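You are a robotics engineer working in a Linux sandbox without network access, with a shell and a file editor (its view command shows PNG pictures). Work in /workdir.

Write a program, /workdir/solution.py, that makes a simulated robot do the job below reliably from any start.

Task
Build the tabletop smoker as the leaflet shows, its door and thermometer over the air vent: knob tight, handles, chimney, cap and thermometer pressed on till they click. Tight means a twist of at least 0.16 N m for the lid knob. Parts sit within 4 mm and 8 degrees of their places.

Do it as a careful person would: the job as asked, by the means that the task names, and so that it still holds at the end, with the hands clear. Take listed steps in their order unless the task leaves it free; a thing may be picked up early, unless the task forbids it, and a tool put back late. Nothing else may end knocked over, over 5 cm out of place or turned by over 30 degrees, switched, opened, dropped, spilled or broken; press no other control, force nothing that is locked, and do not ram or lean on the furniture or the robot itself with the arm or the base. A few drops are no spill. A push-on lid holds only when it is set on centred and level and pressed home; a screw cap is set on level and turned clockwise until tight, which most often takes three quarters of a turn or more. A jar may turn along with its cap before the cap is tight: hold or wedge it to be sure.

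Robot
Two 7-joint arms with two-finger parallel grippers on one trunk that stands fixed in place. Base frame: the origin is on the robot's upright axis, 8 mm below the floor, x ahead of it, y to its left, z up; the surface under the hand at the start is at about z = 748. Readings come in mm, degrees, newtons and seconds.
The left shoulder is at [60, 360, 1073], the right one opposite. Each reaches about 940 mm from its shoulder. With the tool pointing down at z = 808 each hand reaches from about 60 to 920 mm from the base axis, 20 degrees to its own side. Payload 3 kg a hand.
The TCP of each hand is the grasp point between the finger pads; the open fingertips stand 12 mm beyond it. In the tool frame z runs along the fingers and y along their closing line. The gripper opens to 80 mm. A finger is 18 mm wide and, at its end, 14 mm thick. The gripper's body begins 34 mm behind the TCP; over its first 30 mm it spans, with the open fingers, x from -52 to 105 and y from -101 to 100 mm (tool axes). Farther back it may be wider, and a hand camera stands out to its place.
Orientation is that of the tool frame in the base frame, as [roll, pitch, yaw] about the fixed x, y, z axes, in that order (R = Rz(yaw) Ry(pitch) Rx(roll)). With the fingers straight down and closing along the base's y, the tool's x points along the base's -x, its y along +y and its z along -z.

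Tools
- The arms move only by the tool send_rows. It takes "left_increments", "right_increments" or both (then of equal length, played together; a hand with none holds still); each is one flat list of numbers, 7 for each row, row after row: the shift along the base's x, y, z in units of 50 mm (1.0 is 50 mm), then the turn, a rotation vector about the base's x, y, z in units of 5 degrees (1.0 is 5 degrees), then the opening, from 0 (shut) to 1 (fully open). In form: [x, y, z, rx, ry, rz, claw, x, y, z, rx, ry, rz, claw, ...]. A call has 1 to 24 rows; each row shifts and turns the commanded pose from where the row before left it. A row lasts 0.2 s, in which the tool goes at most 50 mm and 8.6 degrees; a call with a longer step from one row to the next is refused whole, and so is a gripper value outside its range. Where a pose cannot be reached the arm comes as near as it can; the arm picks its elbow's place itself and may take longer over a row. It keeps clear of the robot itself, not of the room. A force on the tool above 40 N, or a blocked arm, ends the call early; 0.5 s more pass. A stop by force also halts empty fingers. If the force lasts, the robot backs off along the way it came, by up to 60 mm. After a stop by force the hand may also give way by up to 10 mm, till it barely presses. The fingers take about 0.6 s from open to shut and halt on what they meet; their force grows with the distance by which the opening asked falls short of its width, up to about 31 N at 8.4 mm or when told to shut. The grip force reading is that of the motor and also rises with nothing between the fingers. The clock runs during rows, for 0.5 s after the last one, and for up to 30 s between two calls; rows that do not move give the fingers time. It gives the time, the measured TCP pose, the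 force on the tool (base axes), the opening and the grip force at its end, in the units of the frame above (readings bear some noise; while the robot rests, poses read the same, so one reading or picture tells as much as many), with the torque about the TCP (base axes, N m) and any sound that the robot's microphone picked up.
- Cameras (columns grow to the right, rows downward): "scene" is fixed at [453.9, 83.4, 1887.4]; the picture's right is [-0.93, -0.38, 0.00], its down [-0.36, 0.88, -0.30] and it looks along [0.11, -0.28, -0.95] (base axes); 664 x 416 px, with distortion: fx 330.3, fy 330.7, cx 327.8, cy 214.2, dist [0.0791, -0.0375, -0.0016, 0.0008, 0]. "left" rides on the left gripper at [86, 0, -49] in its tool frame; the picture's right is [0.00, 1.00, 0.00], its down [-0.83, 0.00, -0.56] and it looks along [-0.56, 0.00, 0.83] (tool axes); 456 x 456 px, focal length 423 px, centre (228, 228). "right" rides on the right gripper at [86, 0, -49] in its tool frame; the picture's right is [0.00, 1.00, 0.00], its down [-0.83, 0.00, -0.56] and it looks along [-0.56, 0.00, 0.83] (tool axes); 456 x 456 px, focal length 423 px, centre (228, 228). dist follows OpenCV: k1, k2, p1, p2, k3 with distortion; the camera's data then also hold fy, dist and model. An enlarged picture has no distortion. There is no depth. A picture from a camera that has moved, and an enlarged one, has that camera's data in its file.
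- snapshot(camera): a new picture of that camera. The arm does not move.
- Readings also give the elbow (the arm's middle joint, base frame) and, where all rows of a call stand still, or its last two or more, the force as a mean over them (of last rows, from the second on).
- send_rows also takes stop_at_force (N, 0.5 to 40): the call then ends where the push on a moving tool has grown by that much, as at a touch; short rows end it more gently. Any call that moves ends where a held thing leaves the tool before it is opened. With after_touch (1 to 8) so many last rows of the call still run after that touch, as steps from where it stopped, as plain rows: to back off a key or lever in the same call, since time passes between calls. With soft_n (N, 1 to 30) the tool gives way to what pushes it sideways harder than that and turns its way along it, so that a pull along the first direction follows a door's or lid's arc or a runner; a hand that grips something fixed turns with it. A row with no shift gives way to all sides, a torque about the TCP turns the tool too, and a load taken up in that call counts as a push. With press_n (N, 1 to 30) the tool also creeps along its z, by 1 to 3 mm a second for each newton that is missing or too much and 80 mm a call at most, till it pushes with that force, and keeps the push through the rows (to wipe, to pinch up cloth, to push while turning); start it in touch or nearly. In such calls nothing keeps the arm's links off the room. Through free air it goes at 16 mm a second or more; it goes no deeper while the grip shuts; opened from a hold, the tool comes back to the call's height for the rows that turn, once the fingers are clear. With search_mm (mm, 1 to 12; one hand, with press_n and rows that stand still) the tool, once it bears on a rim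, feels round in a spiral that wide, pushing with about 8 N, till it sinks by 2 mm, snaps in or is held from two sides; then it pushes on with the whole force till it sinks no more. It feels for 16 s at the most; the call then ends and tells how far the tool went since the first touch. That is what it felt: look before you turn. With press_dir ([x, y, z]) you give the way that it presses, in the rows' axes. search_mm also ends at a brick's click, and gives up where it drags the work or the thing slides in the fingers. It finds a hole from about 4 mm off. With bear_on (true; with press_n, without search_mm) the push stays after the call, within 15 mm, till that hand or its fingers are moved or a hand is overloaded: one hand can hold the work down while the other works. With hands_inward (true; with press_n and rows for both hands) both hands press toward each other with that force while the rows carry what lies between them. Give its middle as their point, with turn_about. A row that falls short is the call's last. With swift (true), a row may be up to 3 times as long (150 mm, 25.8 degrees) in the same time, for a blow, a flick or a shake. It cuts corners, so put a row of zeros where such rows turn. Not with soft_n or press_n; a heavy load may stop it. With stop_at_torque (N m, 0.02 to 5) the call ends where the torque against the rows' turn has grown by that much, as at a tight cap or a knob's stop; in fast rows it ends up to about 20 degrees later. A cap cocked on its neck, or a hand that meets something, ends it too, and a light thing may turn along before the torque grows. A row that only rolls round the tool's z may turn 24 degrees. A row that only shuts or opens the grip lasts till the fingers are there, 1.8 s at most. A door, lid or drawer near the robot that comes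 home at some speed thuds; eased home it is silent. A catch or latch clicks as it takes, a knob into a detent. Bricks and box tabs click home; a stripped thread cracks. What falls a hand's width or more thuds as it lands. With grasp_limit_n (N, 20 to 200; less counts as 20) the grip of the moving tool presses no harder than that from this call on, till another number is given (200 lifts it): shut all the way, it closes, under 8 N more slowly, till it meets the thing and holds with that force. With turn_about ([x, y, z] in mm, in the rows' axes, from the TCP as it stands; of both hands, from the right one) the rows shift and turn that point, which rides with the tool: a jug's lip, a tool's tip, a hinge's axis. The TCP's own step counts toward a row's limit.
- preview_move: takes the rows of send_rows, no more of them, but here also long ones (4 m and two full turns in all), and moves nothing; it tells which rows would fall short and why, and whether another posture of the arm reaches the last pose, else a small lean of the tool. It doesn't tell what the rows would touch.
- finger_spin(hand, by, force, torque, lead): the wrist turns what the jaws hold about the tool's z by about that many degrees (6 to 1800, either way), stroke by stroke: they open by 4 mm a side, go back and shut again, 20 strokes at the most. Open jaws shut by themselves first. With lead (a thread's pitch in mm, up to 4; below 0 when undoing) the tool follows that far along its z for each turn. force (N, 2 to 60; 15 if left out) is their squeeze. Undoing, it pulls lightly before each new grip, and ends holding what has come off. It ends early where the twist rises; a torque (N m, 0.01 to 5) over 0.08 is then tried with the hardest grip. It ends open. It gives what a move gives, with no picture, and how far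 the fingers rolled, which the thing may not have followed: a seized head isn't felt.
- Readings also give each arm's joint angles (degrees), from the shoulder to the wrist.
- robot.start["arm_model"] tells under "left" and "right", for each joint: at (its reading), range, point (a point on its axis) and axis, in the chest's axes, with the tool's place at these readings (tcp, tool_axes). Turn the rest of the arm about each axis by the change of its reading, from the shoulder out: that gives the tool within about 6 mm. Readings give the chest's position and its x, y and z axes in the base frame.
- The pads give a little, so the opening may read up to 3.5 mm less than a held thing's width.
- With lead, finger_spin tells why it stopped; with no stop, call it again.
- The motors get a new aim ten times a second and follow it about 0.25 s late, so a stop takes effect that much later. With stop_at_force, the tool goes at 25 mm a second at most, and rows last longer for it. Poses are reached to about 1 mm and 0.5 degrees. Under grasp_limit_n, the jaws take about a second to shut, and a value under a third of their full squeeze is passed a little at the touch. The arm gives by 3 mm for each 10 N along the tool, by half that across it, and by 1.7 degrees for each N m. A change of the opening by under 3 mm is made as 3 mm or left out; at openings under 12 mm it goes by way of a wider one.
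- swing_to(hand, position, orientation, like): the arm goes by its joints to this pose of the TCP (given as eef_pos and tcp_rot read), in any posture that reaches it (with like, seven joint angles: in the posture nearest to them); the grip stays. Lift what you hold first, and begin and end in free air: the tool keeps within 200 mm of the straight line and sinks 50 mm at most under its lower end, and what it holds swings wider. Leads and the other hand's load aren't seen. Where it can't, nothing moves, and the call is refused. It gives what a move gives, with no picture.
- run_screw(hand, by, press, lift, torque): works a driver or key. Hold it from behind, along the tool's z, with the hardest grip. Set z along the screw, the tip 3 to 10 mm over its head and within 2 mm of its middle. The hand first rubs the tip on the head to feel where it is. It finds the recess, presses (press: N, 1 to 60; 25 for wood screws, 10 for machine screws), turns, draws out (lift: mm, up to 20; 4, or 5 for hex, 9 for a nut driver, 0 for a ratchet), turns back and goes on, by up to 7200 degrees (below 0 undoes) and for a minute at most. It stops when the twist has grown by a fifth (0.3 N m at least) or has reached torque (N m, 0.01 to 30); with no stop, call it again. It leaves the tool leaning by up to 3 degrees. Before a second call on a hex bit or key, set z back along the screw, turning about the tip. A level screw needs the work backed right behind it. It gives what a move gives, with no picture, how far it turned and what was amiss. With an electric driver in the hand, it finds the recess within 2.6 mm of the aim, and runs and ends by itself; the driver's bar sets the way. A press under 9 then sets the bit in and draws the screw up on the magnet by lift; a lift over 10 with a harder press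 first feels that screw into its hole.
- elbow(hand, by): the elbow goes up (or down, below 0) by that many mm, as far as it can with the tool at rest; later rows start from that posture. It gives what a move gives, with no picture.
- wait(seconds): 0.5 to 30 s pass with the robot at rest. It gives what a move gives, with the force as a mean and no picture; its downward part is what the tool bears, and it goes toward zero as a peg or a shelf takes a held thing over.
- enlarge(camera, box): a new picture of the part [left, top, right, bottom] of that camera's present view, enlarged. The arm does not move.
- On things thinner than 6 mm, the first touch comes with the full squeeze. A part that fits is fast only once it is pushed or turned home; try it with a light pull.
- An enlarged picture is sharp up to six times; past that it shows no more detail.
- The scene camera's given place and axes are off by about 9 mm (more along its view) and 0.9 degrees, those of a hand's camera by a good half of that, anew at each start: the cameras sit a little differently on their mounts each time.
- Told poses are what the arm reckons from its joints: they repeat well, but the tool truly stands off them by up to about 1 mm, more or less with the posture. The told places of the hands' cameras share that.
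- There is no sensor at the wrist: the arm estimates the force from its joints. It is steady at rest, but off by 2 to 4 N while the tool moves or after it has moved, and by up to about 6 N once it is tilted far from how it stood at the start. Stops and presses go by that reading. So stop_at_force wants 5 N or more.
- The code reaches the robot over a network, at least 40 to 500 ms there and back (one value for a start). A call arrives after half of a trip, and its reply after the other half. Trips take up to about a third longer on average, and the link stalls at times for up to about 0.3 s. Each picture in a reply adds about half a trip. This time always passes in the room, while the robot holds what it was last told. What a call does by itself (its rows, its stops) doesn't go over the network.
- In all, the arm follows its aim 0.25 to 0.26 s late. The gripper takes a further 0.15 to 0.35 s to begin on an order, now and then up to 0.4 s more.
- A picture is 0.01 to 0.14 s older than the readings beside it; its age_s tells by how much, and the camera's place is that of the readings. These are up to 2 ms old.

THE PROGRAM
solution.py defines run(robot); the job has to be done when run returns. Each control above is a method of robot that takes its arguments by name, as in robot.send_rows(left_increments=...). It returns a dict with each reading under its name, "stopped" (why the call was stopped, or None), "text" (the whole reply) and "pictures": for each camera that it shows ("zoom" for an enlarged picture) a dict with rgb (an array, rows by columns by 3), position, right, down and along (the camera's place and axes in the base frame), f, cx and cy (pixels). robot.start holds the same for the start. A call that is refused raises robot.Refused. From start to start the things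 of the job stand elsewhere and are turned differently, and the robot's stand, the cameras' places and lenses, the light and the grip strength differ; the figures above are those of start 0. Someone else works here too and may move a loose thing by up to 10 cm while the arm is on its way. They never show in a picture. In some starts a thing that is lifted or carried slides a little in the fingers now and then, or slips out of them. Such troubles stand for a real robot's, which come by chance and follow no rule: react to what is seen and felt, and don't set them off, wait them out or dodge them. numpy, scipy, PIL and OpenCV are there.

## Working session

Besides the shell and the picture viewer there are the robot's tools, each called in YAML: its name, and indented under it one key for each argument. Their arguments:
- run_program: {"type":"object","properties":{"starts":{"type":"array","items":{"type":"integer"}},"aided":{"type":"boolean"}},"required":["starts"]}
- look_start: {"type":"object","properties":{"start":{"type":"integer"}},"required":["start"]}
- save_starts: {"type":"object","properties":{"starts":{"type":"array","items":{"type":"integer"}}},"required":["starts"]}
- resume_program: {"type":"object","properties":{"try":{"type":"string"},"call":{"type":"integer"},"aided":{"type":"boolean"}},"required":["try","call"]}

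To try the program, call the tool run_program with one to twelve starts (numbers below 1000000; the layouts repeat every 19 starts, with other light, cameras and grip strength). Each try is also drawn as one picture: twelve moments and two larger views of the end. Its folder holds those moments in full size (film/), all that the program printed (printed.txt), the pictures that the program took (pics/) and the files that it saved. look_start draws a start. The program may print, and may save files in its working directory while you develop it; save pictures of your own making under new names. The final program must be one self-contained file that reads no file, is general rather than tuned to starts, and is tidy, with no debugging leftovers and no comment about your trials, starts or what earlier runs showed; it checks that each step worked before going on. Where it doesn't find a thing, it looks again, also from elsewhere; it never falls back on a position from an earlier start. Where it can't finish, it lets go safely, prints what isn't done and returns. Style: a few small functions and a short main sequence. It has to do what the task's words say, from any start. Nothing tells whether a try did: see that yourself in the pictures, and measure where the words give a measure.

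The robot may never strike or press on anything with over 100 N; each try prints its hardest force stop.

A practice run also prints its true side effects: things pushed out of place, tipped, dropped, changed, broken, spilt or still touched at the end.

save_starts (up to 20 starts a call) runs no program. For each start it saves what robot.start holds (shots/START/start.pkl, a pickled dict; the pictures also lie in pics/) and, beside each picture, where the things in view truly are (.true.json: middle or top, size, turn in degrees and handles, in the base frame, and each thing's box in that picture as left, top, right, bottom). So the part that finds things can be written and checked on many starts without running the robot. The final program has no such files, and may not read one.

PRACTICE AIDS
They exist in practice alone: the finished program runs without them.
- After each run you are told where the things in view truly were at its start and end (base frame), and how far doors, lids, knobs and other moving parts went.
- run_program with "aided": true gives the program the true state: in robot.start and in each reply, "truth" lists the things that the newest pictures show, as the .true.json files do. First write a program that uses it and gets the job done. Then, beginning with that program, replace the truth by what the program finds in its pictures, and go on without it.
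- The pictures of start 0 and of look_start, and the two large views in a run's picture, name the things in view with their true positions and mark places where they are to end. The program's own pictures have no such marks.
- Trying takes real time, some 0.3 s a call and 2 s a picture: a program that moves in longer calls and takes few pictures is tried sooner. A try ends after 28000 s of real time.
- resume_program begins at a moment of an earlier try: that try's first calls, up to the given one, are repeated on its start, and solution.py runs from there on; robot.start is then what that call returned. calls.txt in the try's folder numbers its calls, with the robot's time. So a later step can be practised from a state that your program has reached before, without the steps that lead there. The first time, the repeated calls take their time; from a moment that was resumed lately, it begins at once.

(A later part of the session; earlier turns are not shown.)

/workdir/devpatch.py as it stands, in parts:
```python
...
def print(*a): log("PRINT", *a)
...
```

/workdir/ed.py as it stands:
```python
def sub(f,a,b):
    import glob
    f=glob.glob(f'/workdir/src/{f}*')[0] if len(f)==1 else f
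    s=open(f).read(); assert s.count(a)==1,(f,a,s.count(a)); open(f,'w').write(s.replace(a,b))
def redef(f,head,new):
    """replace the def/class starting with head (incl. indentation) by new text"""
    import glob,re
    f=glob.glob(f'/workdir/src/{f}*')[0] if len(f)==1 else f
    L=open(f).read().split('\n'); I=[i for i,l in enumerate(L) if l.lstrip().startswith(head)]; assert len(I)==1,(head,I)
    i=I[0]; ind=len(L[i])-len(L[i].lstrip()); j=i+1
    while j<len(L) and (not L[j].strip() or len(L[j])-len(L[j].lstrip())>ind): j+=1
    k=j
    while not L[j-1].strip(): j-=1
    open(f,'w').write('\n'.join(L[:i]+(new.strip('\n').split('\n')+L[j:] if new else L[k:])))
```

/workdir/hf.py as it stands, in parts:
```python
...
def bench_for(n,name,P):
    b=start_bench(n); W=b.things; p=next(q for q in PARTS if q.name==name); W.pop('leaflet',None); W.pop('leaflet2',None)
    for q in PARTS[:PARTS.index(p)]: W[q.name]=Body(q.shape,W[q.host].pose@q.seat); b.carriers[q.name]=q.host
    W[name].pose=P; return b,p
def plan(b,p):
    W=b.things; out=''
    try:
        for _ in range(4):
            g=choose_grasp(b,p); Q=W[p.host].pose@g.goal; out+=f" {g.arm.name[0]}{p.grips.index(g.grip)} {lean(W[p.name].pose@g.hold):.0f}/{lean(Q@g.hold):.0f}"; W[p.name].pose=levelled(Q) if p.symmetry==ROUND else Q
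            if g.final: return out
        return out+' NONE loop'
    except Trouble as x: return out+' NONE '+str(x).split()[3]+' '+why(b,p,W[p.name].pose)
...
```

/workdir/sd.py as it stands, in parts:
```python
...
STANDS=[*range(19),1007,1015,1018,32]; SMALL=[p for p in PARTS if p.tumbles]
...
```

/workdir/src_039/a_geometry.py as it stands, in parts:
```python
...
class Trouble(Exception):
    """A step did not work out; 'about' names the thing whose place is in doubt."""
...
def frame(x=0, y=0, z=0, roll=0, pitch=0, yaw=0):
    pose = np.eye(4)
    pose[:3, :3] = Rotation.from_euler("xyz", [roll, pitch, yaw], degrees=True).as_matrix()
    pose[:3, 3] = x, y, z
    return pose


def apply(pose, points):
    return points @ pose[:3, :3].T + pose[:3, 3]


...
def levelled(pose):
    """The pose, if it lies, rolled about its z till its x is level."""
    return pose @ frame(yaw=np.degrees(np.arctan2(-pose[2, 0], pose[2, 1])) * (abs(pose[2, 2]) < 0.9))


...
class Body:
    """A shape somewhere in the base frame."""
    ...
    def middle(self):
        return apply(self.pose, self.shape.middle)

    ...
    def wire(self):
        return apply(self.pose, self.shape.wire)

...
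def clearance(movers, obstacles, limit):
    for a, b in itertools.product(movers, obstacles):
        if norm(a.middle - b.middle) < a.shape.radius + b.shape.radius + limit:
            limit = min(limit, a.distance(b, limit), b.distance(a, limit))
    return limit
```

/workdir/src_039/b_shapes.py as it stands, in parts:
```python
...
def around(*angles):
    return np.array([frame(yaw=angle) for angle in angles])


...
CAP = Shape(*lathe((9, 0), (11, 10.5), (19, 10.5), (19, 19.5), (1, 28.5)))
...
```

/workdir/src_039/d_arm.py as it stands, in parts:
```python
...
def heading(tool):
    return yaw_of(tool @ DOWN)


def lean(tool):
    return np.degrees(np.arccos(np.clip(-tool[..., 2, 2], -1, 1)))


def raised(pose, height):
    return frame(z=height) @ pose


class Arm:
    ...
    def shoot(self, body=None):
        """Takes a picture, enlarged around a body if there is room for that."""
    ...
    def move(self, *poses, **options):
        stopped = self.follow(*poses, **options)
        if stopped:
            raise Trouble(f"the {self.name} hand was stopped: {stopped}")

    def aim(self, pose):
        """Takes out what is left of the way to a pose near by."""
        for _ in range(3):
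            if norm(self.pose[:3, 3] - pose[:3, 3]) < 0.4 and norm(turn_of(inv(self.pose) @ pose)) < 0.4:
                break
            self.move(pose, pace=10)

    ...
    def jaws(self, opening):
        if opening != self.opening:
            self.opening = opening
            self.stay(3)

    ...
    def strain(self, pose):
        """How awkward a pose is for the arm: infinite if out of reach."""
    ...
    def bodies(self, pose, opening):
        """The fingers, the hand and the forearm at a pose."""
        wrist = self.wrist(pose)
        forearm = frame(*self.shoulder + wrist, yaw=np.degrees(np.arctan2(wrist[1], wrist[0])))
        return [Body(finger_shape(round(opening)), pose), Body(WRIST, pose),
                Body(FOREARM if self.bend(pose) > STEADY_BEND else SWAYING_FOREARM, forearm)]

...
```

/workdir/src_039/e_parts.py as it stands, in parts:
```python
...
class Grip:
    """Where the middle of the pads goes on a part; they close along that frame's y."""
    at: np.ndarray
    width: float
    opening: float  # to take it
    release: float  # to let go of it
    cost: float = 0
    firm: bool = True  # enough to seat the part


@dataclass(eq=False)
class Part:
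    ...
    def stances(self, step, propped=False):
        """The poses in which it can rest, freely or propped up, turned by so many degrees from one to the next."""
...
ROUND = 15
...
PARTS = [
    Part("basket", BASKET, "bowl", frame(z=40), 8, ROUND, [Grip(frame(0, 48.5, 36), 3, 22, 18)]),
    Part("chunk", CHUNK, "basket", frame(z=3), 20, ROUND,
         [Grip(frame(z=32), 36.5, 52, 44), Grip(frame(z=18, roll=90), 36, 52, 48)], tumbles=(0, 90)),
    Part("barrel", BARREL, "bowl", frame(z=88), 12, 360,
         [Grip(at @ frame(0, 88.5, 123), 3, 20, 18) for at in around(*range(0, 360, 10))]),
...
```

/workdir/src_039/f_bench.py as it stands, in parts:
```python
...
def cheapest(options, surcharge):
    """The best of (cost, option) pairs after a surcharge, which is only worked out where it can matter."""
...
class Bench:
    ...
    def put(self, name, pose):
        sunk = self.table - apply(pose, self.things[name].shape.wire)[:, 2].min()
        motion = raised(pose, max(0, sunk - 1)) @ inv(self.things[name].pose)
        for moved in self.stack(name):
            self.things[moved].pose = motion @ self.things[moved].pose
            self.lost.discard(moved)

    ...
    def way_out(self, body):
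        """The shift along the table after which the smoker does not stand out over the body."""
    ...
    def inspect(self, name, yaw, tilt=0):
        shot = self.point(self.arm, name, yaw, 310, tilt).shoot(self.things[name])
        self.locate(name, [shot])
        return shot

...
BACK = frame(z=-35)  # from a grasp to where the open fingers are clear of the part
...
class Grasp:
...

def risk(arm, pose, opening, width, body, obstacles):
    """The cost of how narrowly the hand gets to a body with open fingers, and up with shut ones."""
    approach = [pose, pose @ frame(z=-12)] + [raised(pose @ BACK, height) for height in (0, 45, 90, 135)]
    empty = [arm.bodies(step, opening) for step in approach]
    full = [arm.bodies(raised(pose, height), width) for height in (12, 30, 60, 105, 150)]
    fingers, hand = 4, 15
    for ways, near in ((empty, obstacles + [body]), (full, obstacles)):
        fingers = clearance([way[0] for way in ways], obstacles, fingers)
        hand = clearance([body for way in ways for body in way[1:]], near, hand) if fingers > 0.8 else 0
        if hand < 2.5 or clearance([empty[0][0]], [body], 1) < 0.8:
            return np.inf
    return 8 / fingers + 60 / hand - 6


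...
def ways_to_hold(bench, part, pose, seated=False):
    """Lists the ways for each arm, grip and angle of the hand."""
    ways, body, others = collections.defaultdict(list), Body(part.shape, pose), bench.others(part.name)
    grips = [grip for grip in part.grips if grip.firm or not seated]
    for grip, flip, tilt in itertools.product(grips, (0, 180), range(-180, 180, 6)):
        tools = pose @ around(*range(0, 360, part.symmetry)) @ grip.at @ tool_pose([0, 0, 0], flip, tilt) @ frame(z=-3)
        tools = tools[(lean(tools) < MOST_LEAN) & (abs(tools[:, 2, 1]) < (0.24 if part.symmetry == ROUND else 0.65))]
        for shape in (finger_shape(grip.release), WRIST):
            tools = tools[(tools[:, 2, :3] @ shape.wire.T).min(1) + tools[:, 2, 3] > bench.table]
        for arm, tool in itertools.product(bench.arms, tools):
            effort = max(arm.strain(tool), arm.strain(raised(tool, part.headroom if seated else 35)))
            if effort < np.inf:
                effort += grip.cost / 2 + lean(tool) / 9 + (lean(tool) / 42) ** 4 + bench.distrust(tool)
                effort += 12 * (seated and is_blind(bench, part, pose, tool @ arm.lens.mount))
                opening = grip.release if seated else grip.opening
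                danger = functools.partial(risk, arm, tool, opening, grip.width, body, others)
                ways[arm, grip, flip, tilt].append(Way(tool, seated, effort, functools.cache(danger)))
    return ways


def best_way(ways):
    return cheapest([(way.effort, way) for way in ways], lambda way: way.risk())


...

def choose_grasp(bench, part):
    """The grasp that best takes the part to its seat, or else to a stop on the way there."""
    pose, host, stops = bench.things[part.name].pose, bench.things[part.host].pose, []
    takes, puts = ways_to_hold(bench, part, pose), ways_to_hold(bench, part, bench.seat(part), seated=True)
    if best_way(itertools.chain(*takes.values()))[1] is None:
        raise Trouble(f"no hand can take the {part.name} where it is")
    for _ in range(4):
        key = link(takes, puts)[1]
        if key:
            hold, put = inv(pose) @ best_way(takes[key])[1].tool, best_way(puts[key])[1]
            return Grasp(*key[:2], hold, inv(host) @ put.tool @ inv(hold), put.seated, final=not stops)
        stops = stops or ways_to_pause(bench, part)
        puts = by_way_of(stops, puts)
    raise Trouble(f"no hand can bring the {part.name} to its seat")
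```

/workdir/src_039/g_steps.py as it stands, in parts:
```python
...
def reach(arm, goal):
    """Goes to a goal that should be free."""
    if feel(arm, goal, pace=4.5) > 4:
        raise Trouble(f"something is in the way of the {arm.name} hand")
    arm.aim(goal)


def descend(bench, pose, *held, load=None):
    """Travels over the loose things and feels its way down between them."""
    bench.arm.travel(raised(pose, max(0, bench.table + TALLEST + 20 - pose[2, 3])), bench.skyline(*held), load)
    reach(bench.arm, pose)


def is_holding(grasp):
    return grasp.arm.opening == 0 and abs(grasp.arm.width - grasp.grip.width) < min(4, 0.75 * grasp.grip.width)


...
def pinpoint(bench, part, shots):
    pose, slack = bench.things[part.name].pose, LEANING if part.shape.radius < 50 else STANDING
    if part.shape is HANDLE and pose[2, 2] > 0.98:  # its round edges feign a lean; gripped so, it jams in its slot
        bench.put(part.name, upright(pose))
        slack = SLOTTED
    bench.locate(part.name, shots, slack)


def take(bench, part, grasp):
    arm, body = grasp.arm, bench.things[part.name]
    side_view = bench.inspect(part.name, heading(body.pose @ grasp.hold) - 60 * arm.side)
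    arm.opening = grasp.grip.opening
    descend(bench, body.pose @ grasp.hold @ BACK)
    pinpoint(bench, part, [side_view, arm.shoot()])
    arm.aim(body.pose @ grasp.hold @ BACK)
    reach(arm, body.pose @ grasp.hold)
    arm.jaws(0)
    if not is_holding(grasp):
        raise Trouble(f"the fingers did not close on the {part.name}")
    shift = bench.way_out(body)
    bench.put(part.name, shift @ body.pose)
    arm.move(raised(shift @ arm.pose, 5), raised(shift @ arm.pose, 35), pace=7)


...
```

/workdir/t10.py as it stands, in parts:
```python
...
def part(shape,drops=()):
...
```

View /workdir/pics/a.png

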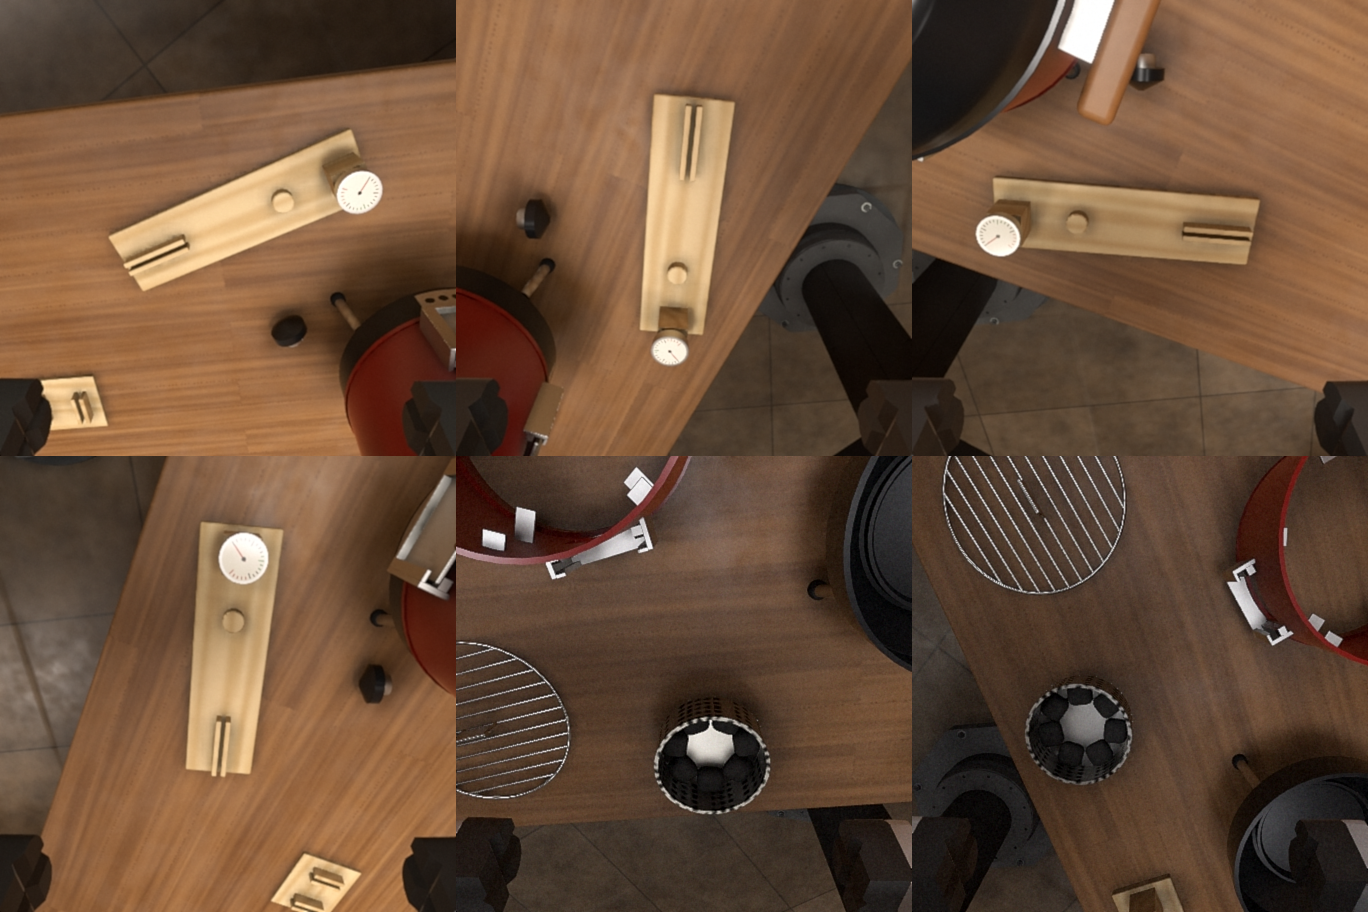

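```bash
cd /workdir && cat hf.py | head -c 3500; echo ------; cat t4.py | head -c 2500; nproc
```

```text
"""made-up drops that settle on what is beneath them (height field), near the part's origin -> hf.pkl"""
from sd import *
from scipy.optimize import minimize
from scipy.ndimage import map_coordinates
def field(b,name,c):
    g=np.arange(-130,131,2.); X,Y=np.meshgrid(g+c[0],g+c[1],indexing='ij'); H=np.full(X.shape,b.table)
    for n,o in b.things.items():
        if n==name or norm(o.middle[:2]-c)>130+o.shape.radius or o.wire[:,2].min()>b.table+60: continue
        lo,hi=o.wire.min(0),o.wire.max(0); m=(X>=lo[0])&(X<=hi[0])&(Y>=lo[1])&(Y<=hi[1])
        for z in np.arange(lo[2],hi[2]+1,1.5):
            P=apply(inv(o.pose),np.c_[X[m],Y[m],np.full(m.sum(),z)])
            if len(P): H[m]=np.where(np.min([s.distance(apply(s.back,P)) for s in o.shape.solids],0)<0.8,np.maximum(H[m],z),H[m])
    return lambda P: map_coordinates(H,((P[:,:2]-c+130)/2).T,order=1,mode='nearest')
def skin(shape):
    g=[np.linspace(l,h,max(2,int((h-l)/2))) for l,h in zip(shape.bounds.low,shape.bounds.high)]
    P=np.array(list(itertools.product(*g))); return np.vstack([shape.wire,P[np.min([s.distance(apply(s.back,P)) for s in shape.solids],0)<0.3]])
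def make(name,k,spread):
    rng=np.random.default_rng(k); p=next(q for q in PARTS if q.name==name)
    while True:
        n=STANDS[rng.integers(23)]; b=start_bench(n); W=b.things
        if p.name in W: break
    W.pop('leaflet',None); W.pop('leaflet2',None)
    for q in PARTS[:PARTS.index(p)]: W[q.name]=Body(q.shape,W[q.host].pose@q.seat); b.carriers[q.name]=q.host
    O=W[name].pose; h=field(b,name,O[:2,3]); S=skin(p.shape)-p.shape.middle
    while True:
        side=rng.choice([0,180]); fall=frame(pitch=90) if name=='door' else frame(yaw=90)@frame(pitch=90)@frame(yaw=-90)
        off=frame(rng.uniform(5,55),rng.normal(0,spread)) if name=='door' else frame(rng.normal(0,spread),rng.uniform(5,45))
        A=frame(*O[:2,3],yaw=yaw_of(O)+side)@off@frame(yaw=rng.normal(0,15))
        def pose(v):
            P=A@frame(roll=v[0],pitch=v[1])@fall; Q=apply(P,S); return raised(P,(h(Q)-Q[:,2]).max())
        r=minimize(lambda v: pose(v)[2,3],[0,0],method='Nelder-Mead',options=dict(initial_simplex=[[-6,-6],[8,0],[0,8]]))
        if r.fun<b.table+32 and abs(r.x).max()<50: return n,name,pose(r.x)@frame(*-p.shape.middle)
def bench_for(n,name,P):
    b=start_bench(n); W=b.things; p=next(q for q in PARTS if q.name==name); W.pop('leaflet',None); W.pop('leaflet2',None)
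    for q in PARTS[:PARTS.index(p)]: W[q.name]=Body(q.shape,W[q.host].pose@q.seat); b.carriers[q.name]=q.host
    W[name].pose=P; return b,p
def plan(b,p):
    W=b.things; out=''
    try:
        for _ in range(4):
            g=choose_grasp(b,p); Q=W[p.host].pose@g.goal; out+=f" {g.arm.name[0]}{p.grips.index(g.grip)} {lean(W[p.name].pose@g.hold):.0f}/{lean(Q@g.hold):.0f}"; W[p.name].pose=levelled(Q) if p.symmetry==ROUND else Q
            if g.final: return out
        return out+' NONE loop'
    except Trouble as x: return out+' NONE '+str(x).split()[3]+' '+why(b,p,W[p.name].pose)
if __name__=='__main__':
    C=[make(nm,k,10) for nm in ('door','left handle','right handle') for k in range(40 if nm=='door' else 20)]
    pickle.dump(C,open('hf.pkl','wb')); print(len(C))
------
"""N=starts SEEDS=n t4.py [parts]: planner on saved starts (SEEDS: things moved by chance)"""
from vt import *
import json,os
class R: pass
def start_bench(n):
    r=R(); r.start=pickle.load(open(f'shots/{n}/start.pkl','rb')); b=Bench(r)
    W=bodies([t for c in('scene','left','right') for t in json.load(open(f'shots/{n}/pics/000_{c}.true.json'))['things']])
    W['left handle']=W.pop('handle'); W['right handle']=W.pop('handle2'); b.things=W; b.lost=set(); b.table=W['bowl'].pose[2,3]
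    b.note_places()
    if 'rest' not in W: W['rest']=Body(REST,frame(*(W['left handle'].pose+W['right handle'].pose)[:2,3]/2,b.table,yaw=yaw_of(W['left handle'].pose)))
    return b
def one(n,seed=None):
    b=start_bench(n); W=b.things; out=f'{n}: '; t=time.time(); rng=np.random.default_rng(seed)
    for p in PARTS:
        seat=W[p.host].pose@p.seat
        if p.name in W and (len(sys.argv)<2 or p.name.split()[-1] in sys.argv):
            if seed is not None and p.name in LAYOUT:
                for _ in range(50):
                    q=Body(p.shape,about(frame(yaw=rng.uniform(0,360)),frame(rng.uniform(50,100)))@W[p.name].pose)
                    if clearance([q],b.others(p.name)[:-1],15)>=15: W[p.name]=q; break
            try:
                for _ in range(3):
                    g=choose_grasp(b,p); origin=W[p.name].pose; goal=W[p.host].pose@g.goal
                    a,c=origin@g.hold,goal@g.hold; o=b.others(p.name)
                    k=risk(g.arm,a,g.grip.opening,g.grip.width,W[p.name],o),risk(g.arm,c,g.grip.release,g.grip.width,Body(p.shape,goal),o)
                    out+=f"{p.name[:4]}:{g.arm.name[0]}{-np.degrees(np.arcsin(a[2,0])):.0f}"+(f"({k[0]:.0f},{k[1]:.0f})" if max(k)>4 else '')+('*' if g.grip.cost else '')+' '
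                    if g.final: break
                    W[p.name].pose=goal; out+=f'>({goal[0,3]:.0f},{goal[1,3]:.0f},{180-lean(goal):.0f}) '
            except Trouble: out+=f'{p.name}:NONE({W[p.name].pose[0,3]:.0f},{W[p.name].pose[1,3]:.0f}) '
        W[p.name]=Body(p.shape,seat); b.carriers[p.name]=p.host
    return out+f'{time.time()-t:.0f}s'
if __name__=='__main__':
    for n in eval(os.environ.get("N","range(19)")):
        for s in (range(int(os.environ['SEEDS'])) if 'SEEDS' in os.environ else [None]): print(one(n,s),flush=True)
2
```

```bash
cd /workdir && python3 - <<'E'
from ed import *
sub('e','''    firm: bool = True  # enough to seat the part
''','''    firm: bool = True  # enough to seat the part
    leeway: float = 4  # of the width
''')
sub('g','''    return grasp.arm.opening == 0 and abs(grasp.arm.width - grasp.grip.width) < min(4, 0.75 * grasp.grip.width)
''','''    arm, grip = grasp.arm, grasp.grip
    return arm.opening == 0 and abs(arm.width - grip.width) < min(grip.leeway, 0.75 * grip.width)
''')
sub('f','''def choose_grasp(bench, part):
''','''def pinches(body):
    """Grips that close in any level direction about the body's middle; it may turn between the pads."""
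    for at, x, z in itertools.product(frame(*body.middle) @ around(*range(0, 180, 15)), (0, -6, 6), (0, 5)):
        across = apply(inv(at), body.wire)[:, 1]
        width = np.ptp(across)
        if width < 72:
            yield Grip(inv(body.pose) @ at @ frame(x, across.min() + width / 2, z), width, width + 8, width + 8,
                       cost=width + 2 * (abs(x) + z), firm=False, leeway=width)


def makeshift(bench, part):
    """A grasp that takes the part any way it can, to set it down as it is where there is much room."""
    body, others = bench.things[part.name], bench.others(part.name)
    takes = [(way.effort, (way, arm, grip))
             for alias in (part, replace(part, symmetry=360, grips=list(pinches(body))))
             for (arm, grip, *_), ways in ways_to_hold(bench, alias, body.pose).items() for way in ways]
    choice = cheapest(takes, lambda option: option[0].risk())[1]
    if choice is None:
        raise Trouble(f"no hand can take the {part.name} where it is")
    way, arm, grip = choice
    hold, lying = inv(body.pose) @ way.tool, frame(*-body.middle[:2], -body.wire[:, 2].min()) @ body.pose
    puts = [(arm.strain(pose @ hold) + gap - clearance([Body(part.shape, pose)], others[:-1], 120) / 10, pose)
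            for place in bench.places for gap in (0, 5, 10)
            for pose in raised(place, gap) @ around(*range(0, 360, 45)) @ lying]
    goal = cheapest(puts, lambda pose: risk(arm, pose @ hold, grip.release, grip.width, Body(part.shape, pose), others))[1]
    if goal is None:
        raise Trouble(f"there is no room to set the {part.name} down")
    return Grasp(arm, grip, hold, inv(bench.things[part.host].pose) @ goal, seated=False, final=False)


def choose_grasp(bench, part):
''')
sub('f','''        raise Trouble(f"no hand can take the {part.name} where it is")
    for _ in range(4):''','''        return makeshift(bench, part)
    for _ in range(4):''')
sub('f','''    raise Trouble(f"no hand can bring the {part.name} to its seat")''','''    return makeshift(bench, part)''')
E
cat > q13.py <<'E'
"""random drops near the smoker: how often own grips / makeshift can take the part"""
from hf import *
for name in sys.argv[1:]:
    p=next(q for q in PARTS if q.name==name); rng=np.random.default_rng(1); st=list(p.stances(15)); res=[]; t=time.time(); tm=[]
    while len(res)<30:
        n=STANDS[rng.integers(23)]
        try: b,_=bench_for(n,name,np.eye(4))
        except KeyError: continue
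        r=rng.uniform(105,190); c=(b.things['bowl'].pose@frame(yaw=rng.uniform(150,300))@frame(r))[:3,3]
        P=frame(*c,yaw=rng.uniform(0,360))@st[rng.integers(len(st))]; P=levelled(P) if p.symmetry==ROUND else P
        b.things[name].pose=P
        if clearance([b.things[name]],b.others(name)[:-1],1)<1: continue
        if best_way(itertools.chain(*ways_to_hold(b,p,P).values()))[1] is not None: res.append((r,'o')); continue
        t1=time.time()
        try: g=makeshift(b,p); res.append((r,f'M{g.grip.width:.0f}'))
        except Trouble as x: res.append((r,'-' if 'no hand' in str(x) else 'ROOM'))
        tm.append(time.time()-t1)
    print(name,' '.join(f'{r:.0f}{k}' for r,k in sorted(res)),f'{time.time()-t:.0f}s',np.round(max(tm or [0])),flush=True)
E
export OMP_NUM_THREADS=1 OPENBLAS_NUM_THREADS=1; (timeout 540 python3 q13.py cap chimney door > a1.txt 2>&1 & timeout 540 python3 q13.py knob thermometer "right handle" > a2.txt 2>&1; wait); cat a1.txt a2.txt | head -c 3000
```

```text
(no output)
```

```bash
cd /workdir && cat sd.py | head -c 1800; wc -c a1.txt a2.txt; uptime
```

```text
"""sd.py cases [why]: planner on made-up drops near each part's origin"""
from t4 import *
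STANDS=[*range(19),1007,1015,1018,32]; SMALL=[p for p in PARTS if p.tumbles]
def why(b,p,P,seated=False):
    W=ways_to_hold(b,p,P,seated); C=collections.Counter(); T=dict(b.things,table=b.others()[-1]); T[p.name]=Body(p.shape,P)
    L=[(key,w) for key in W for w in W[key]]
    for i in np.random.default_rng(0).permutation(len(L))[:150]:
        (arm,grip,_,_),w=L[i]; g=p.grips.index(grip)
        if w.risk()<np.inf: C[f'OK{arm.name[0]}{g}']+=1; continue
        H=arm.bodies(w.tool,grip.release if seated else grip.opening)
        bad=[f'{"FHA"[j]}:{n[-5:]}' for j,h in enumerate(H) for n,o in T.items() if clearance([h],[o],3)<(2.5 if j else .8)]
        C[bad[0] if bad else 'way']+=1
    return ' '.join(f'{k}={v}' for k,v in C.most_common(6))
def case(k):
    rng=np.random.default_rng(k); p=SMALL[k%8]
    while True:
        n=STANDS[rng.integers(23)]; b=start_bench(n); W=b.things
        if p.name in W: break
    W.pop('leaflet',None); W.pop('leaflet2',None)
    for q in PARTS[:PARTS.index(p)]: W[q.name]=Body(q.shape,W[q.host].pose@q.seat); b.carriers[q.name]=q.host
    st=[s for s in p.stances(360)]
    while True:
        P=frame(*W[p.name].pose[:2,3]+rng.normal(0,60,2),b.table,yaw=rng.uniform(0,360))@st[rng.integers(len(st))]
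        if clearance([Body(p.shape,P)],b.others(p.name)[:-1],1)>=1: break
    W[p.name].pose=P
    return n,b,p
if __name__=='__main__':
  for k in eval(sys.argv[1]):
    n,b,p=case(k); W=b.things; t=time.time(); P=W[p.name].pose; out=f"{k} s{n} {p.name[:5]} ({P[0,3]:.0f},{P[1,3]:.0f}) t{180-lean(P):.0f}:"
    try:
        for _ in range(4):
            g=choose_grasp(b,p); Q=W[p.host].pose@g.goal; out+=f" {g.arm.name[0]}{p.grips.index(g.grip)} {lean(W[p.0 a1.txt
0 a2.txt
0 total
 06:51:02 up 1 day,  8:11,  0 users,  load average: 0.27, 1.15, 0.96
```

```bash
cd /workdir && python3 - <<'E'
from ed import *
sub('f','''    approach = [pose, pose @ frame(z=-12)] +''','''    if any(clearance([limb], [other], 0) < 0 for limb in arm.bodies(pose, opening)[:2] for other in obstacles):
        return np.inf
    approach = [pose, pose @ frame(z=-12)] +''')
E
sed -i "s/while len(res)<30:/while len(res)<20 and time.time()-t<45:/" q13.py
export OMP_NUM_THREADS=1 OPENBLAS_NUM_THREADS=1; (timeout 150 python3 q13.py cap > a1.txt 2>&1 & timeout 150 python3 -m cProfile -s cumtime q13.py chimney > a2.txt 2>&1; wait); cat a1.txt; head -30 a2.txt | cut -c1-200
```

```text
cap 107- 129- 139M33 141M33 150M33 167M38 171M30 177M30 186M29 187o 46s 9.0
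chimney 107- 129- 141- 148o 150o 167o 171o 173o 175o 177o 178M65 186o 46s 6.0
         36444166 function calls (36427726 primitive calls) in 46.647 seconds

   Ordered by: cumulative time

   ncalls  tottime  percall  cumtime  percall filename:lineno(function)
    538/1    0.022    0.000   46.656   46.656 {built-in method builtins.exec}
        1    0.010    0.010   46.656   46.656 q13.py:1(<module>)
       17    0.012    0.001   39.580    2.328 <string>:954(cheapest)
    13540    0.039    0.000   39.540    0.003 <string>:1223(risk)
   181333    0.658    0.000   38.221    0.000 <string>:221(clearance)
   221674    1.025    0.000   34.964    0.000 <string>:212(distance)
       12    0.013    0.001   26.879    2.240 <string>:1265(best_way)
     6858    0.012    0.000   26.856    0.004 <string>:1266(<lambda>)
   738045    5.989    0.000   22.820    0.000 <string>:96(distance)
    13592    0.025    0.000   21.510    0.002 {built-in method builtins.any}
   192290    0.068    0.000   21.488    0.000 <string>:1225(<genexpr>)
        4    0.004    0.001   16.662    4.166 <string>:1303(makeshift)
   279159    0.157    0.000   15.192    0.000 {built-in method builtins.min}
   795254    0.550    0.000   15.035    0.000 <string>:218(<genexpr>)
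  2329898   14.828    0.000   14.828    0.000 {method 'reduce' of 'numpy.ufunc' objects}
     6642    0.010    0.000   11.992    0.002 <string>:1309(<lambda>)
   738251    0.209    0.000   10.187    0.000 {method 'max' of 'numpy.ndarray' objects}
   738251    0.130    0.000    9.979    0.000 _methods.py:41(_amax)
  1643891    3.241    0.000    8.842    0.000 _linalg.py:2623(norm)
       20    0.824    0.041    6.472    0.324 <string>:1245(ways_to_hold)
  1796290    5.422    0.000    5.422    0.000 <string>:40(apply)
   222826    1.875    0.000    3.661    0.000 <string>:129(distance)
    93384    0.304    0.000    2.888    0.000 <string>:792(strain)
   162143    1.518    0.000    2.120    0.000 <string>:33(frame)
```

```bash
cd /workdir && cat > q14.py <<'E'
from hf import *
b,p=bench_for(218%19,'cap',np.eye(4))
for yaw in (-52,-70,-90):
  for tilt in (90,):
    P=frame(715,4,b.table+19,yaw=yaw)@frame(roll=tilt)@frame(*-CAP.middle); b.things['cap'].pose=levelled(P); t=time.time()
    print(yaw,P[:3,2],plan(b,p),round(time.time()-t),b.things['cap'].middle,flush=True)
E
sed -i 's/{p.grips.index(g.grip)} {lean(W/{p.grips.index(g.grip) if g.grip in p.grips else -1} {lean(W/' hf.py sd.py
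export OMP_NUM_THREADS=1 OPENBLAS_NUM_THREADS=1; ( (timeout 200 python3 q14.py; timeout 100 python3 q13.py door) > a1.txt 2>&1 & timeout 250 python3 q13.py knob thermometer "right handle" > a2.txt 2>&1; wait); cat a1.txt a2.txt | cut -c1-300
```

```text
-52 [-0.79 -0.62  0.  ]  NONE take H:bowl=118 F:bowl=26 way=6 13 [715.   4. 763.]
-70 [-0.94 -0.34  0.  ]  NONE take F:bowl=81 H:bowl=69 12 [715.   4. 763.]
-90 [-1. -0.  0.]  NONE take F:bowl=114 H:bowl=36 11 [715.   4. 763.]
door 105- 106- 110- 118- 126- 129- 129- 131- 131- 132- 134- 141- 148- 150- 170o 171- 177o 177- 186- 187- 13s 1.0
knob 107- 121- 129- 139- 141o 144o 148o 163M37 167M37 171o 180- 186M38 187M37 46s 8.0
thermometer 107- 126- 129M54 129o 139M50 141o 141o 148o 150M45 167M45 171M52 173o 175o 177o 178M54 183M53 186M44 187o 187o 48s 7.0
right handle 105- 107- 129- 129M51 132- 134- 141- 148- 150- 173o 177o 186o 187o 47s 7.0
```

```bash
cd /workdir && cat > q14.py <<'E'
from hf import *
b,p=bench_for(218%19,'cap',np.eye(4)); print(b.things['bowl'].pose[:3,3])
P=frame(715,4,b.table+19,yaw=-52)@frame(roll=90)@frame(*-CAP.middle); B=b.things['cap']; B.pose=levelled(P)
G=list(pinches(B)); W=ways_to_hold(b,replace(p,symmetry=360,grips=G),B.pose); T=dict(b.things,table=b.others()[-1]); C=collections.Counter()
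for (arm,g,flip,tilt),ws in W.items():
    if G.index(g)%6: continue
    for w in ws:
        H=arm.bodies(w.tool,g.opening)
        bad=[f'{"FHA"[j]}:{n[-5:]}' for j,h in enumerate(H) for n,o in T.items() if clearance([h],[o],3)<(2.5 if j else .8)]
        C[bad[0] if bad else 'way']+=1
        if not bad or 60<heading(w.tool)<130 and arm.name=='right' and lean(w.tool)>25: print(arm.name[0],round(heading(w.tool)),tilt,flip,round(g.width),bad,w.risk())
print(C)
E
export OMP_NUM_THREADS=1 OPENBLAS_NUM_THREADS=1; timeout 200 python3 q14.py | head -c 3000
```

```text
[695.94 136.06 744.  ]
l -135 -54 180 39 [] inf
l -135 -48 180 39 [] inf
l -135 -42 180 39 [] inf
l -135 -36 180 39 [] inf
l 60 30 0 39 [] inf
r 60 30 0 39 [] inf
l -120 -54 180 39 [] inf
l -120 -48 180 39 [] inf
l -120 -42 180 39 [] inf
r 75 30 0 36 [] inf
r 90 24 0 33 [] inf
r 90 30 0 33 [] inf
r 105 -36 0 30 ['H:bowl', 'H:asket', 'H:chunk', 'H:arrel', 'H:pan', 'H:grate', 'H:lid', 'H:andle', 'A:arrel', 'A:door', 'A:pan', 'A:grate', 'A:lid', 'A:knob', 'A:imney'] inf
r 105 -30 0 30 ['H:bowl', 'H:asket', 'H:arrel', 'H:pan', 'H:grate', 'H:lid', 'H:andle', 'A:arrel', 'A:door', 'A:pan', 'A:grate', 'A:lid', 'A:knob', 'A:imney'] inf
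r 105 24 0 30 [] inf
r 105 30 0 30 [] inf
r 120 -54 0 30 ['H:bowl', 'H:asket', 'H:chunk', 'H:arrel', 'H:door', 'H:pan', 'H:grate', 'H:lid', 'A:bowl', 'A:asket', 'A:arrel', 'A:door', 'A:pan', 'A:grate', 'A:lid', 'A:andle'] inf
r 120 -48 0 30 ['H:bowl', 'H:asket', 'H:chunk', 'H:arrel', 'H:door', 'H:pan', 'H:grate', 'H:lid', 'A:bowl', 'A:arrel', 'A:door', 'A:pan', 'A:grate', 'A:lid', 'A:andle'] inf
r 120 -42 0 30 ['H:bowl', 'H:asket', 'H:chunk', 'H:arrel', 'H:door', 'H:pan', 'H:grate', 'H:lid', 'A:arrel', 'A:door', 'A:pan', 'A:grate', 'A:lid'] inf
r 120 -36 0 30 ['H:bowl', 'H:asket', 'H:chunk', 'H:arrel', 'H:door', 'H:pan', 'H:grate', 'H:lid', 'A:arrel', 'A:door', 'A:pan', 'A:grate', 'A:lid'] inf
r 120 -30 0 30 ['H:bowl', 'H:asket', 'H:arrel', 'H:door', 'H:pan', 'H:grate', 'H:lid', 'H:andle', 'A:arrel', 'A:door', 'A:pan', 'A:grate', 'A:lid', 'A:knob'] inf
r 120 30 0 30 [] inf
r -60 -54 180 30 [] inf
r -60 -48 180 30 [] inf
r 135 30 0 30 [] inf
Counter({'H:bowl': 370, 'H:arrel': 20, 'way': 18, 'A:arrel': 1})
```

```bash
cd /workdir && python3 - <<'E'
from ed import *
sub('e','''    leeway: float = 4  # of the width
''','''    leeway: float = 4  # of the width
    slant: float = 0  # by how much a leaning hand comes and goes sideways, to get under something
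''')
redef('f','def risk(','''def aside(tool, slant):
    return frame(*-slant * tool[:2, 2])


def risk(arm, pose, opening, width, body, obstacles, slant=0):
    """The cost of how narrowly the hand gets to a body with open fingers, and up with shut ones."""
    if any(clearance([limb], [other], 0) < 0 for limb in arm.bodies(pose, opening) for other in obstacles):
        return np.inf
    out = aside(pose, slant) @ pose
    approach = [pose, out @ frame(z=-12)] + [raised(out @ BACK, height) for height in (0, 45, 90, 135)]
    empty = [arm.bodies(step, opening) for step in approach]
    full = [arm.bodies(raised(out, height), width) for height in (12, 30, 60, 105, 150)]
    fingers, hand = 4, 15
    for ways, near in ((empty, obstacles + [body]), (full, obstacles)):
        fingers = clearance([way[0] for way in ways], obstacles, fingers)
        hand = clearance([body for way in ways for body in way[1:]], near, hand) if fingers > 0.8 else 0
        if hand < 2.5 or clearance([empty[0][0]], [body], 1) < 0.8:
            return np.inf
    return 8 / fingers + 60 / hand - 6
''')
sub('f','''functools.partial(risk, arm, tool, opening, grip.width, body, others)''','''functools.partial(risk, arm, tool, opening, grip.width, body, others, grip.slant)''')
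redef('f','def pinches(','''def pinches(body):
    """Grips that close in any level direction about the body's middle; it may turn between the pads."""
    middle = frame(*body.middle[:2], max(body.middle[2], body.wire[:, 2].min() + 10.5))
    for at, x, z in itertools.product(middle @ around(*range(0, 180, 15)), (0, -6, 6), (0, 3)):
        across = apply(inv(at), body.wire)[:, 1]
        width = np.ptp(across)
        if width < 72:
            yield Grip(inv(body.pose) @ at @ frame(x, across.min() + width / 2, z), width, width + 8, width + 8,
                       cost=width + 2 * (abs(x) + z), firm=False, leeway=width)
''')
redef('f','def makeshift(','''def makeshift(bench, part):
    """A grasp that takes the part any way it can, to set it down as it is where there is much room."""
    body, others = bench.things[part.name], bench.others(part.name)
    aliases = [replace(part, symmetry=symmetry, grips=[replace(grip, slant=slant) for grip in grips])
               for symmetry, grips in ((part.symmetry, part.grips), (360, list(pinches(body)))) for slant in (0, 80)]
    takes = [(way.effort, (way, arm, grip)) for alias in aliases
             for (arm, grip, *_), ways in ways_to_hold(bench, alias, body.pose).items() for way in ways]
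    choice = cheapest(takes, lambda option: option[0].risk())[1]
    if choice is None:
        raise Trouble(f"no hand can take the {part.name} where it is")
    way, arm, grip = choice
    hold, lying = inv(body.pose) @ way.tool, frame(*-body.middle[:2], -body.wire[:, 2].min()) @ body.pose
    stops = [Body(part.shape, raised(place, gap) @ turn @ lying)
             for place in bench.places for gap in (0, 5, 10) for turn in around(*range(0, 360, 45))]
    puts = [(arm.strain(stop.pose @ hold) + stop.middle[2] - clearance([stop], others[:-1], 120) / 10, stop)
            for stop in stops]
    goal = cheapest(puts, lambda stop: risk(arm, stop.pose @ hold, grip.release, grip.width, stop, others))[1]
    if goal is None:
        raise Trouble(f"there is no room to set the {part.name} down")
    return Grasp(arm, grip, hold, inv(bench.things[part.host].pose) @ goal.pose, seated=False, final=False)
''')
redef('g','def take(','''def close_in(grasp, pose):
    """Shuts the fingers on a part at that pose, or else leaves by the way that they came."""
    arm, entry = grasp.arm, grasp.arm.pose
    try:
        reach(arm, pose @ grasp.hold)
        arm.jaws(0)
        if not is_holding(grasp):
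            raise Trouble("the fingers did not close on it")
    except Trouble:
        arm.jaws(grasp.grip.opening)
        arm.move(entry, pace=8)
        raise


def take(bench, part, grasp):
    arm, body = grasp.arm, bench.things[part.name]
    side_view = bench.inspect(part.name, heading(body.pose @ grasp.hold) - 60 * arm.side)
    arm.opening, shift = grasp.grip.opening, aside(body.pose @ grasp.hold, grasp.grip.slant)
    descend(bench, shift @ body.pose @ grasp.hold @ BACK)
    pinpoint(bench, part, [side_view, arm.shoot()])
    arm.aim(shift @ body.pose @ grasp.hold @ BACK)
    close_in(grasp, body.pose)
    shift = bench.way_out(Body(part.shape, shift @ body.pose)) @ shift
    bench.put(part.name, shift @ body.pose)
    arm.move(raised(shift @ arm.pose, 5), raised(shift @ arm.pose, 35), pace=7)
''')
E
cat > q14.py <<'E'
from hf import *
b,p=bench_for(218%19,'cap',np.eye(4))
for yaw in (-52,-90):
    P=frame(715,4,b.table+19,yaw=yaw)@frame(roll=90)@frame(*-CAP.middle); b.things['cap'].pose=levelled(P); t=time.time()
    print(yaw,P[:3,2],plan(b,p),round(time.time()-t),b.things['cap'].middle,flush=True)
E
sed -i "s/f'M{g.grip.width:.0f}'/f'M{g.grip.width:.0f}'+'s'*(g.grip.slant>0)/; s/time.time()-t<45/time.time()-t<70/" q13.py
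export OMP_NUM_THREADS=1 OPENBLAS_NUM_THREADS=1; ( (timeout 100 python3 q14.py; timeout 250 python3 q13.py cap door chimney) > a1.txt 2>&1 & timeout 330 python3 q13.py knob thermometer "right handle" > a2.txt 2>&1; wait); cat a1.txt a2.txt | cut -c1-300
```

```text
-52 [-0.79 -0.62  0.  ]  r-1 30/30 r0 42/48 7 [ 738.97  149.22 1076.25]
-90 [-1. -0.  0.]  r-1 30/30 r0 36/54 5 [ 738.97  149.22 1076.25]
cap 107M30s 129M38s 139- 141M33s 148M38s 150M38s 167M38s 171M30s 175M38s 177M38s 186M29 187o 71s 12.0
door 105- 106- 110- 118- 126- 129- 129- 131- 131- 132- 134- 141- 148- 150- 170o 171- 177o 177- 186M70 187- 40s 4.0
chimney 107M28s 126M60s 129M66s 129M60s 141o 141M66s 148o 150o 167o 171o 173o 175o 177o 178M65s 183o 186o 187o 72s 10.0
knob 107- 121- 129M36s 139- 141o 144o 148o 163M37s 167M37s 171o 186M38 187M37 77s 14.0
thermometer 107M41s 110- 126M4s 129M47s 129o 139M50 141o 141o 148o 150M36s 167M37s 171M36s 173o 175o 177o 178M54s 183M53s 186M37s 187o 187o 61s 8.0
right handle 105- 107- 129- 129M51 132- 141- 148- 150- 173o 177o 186o 187o 75s 13.0
```

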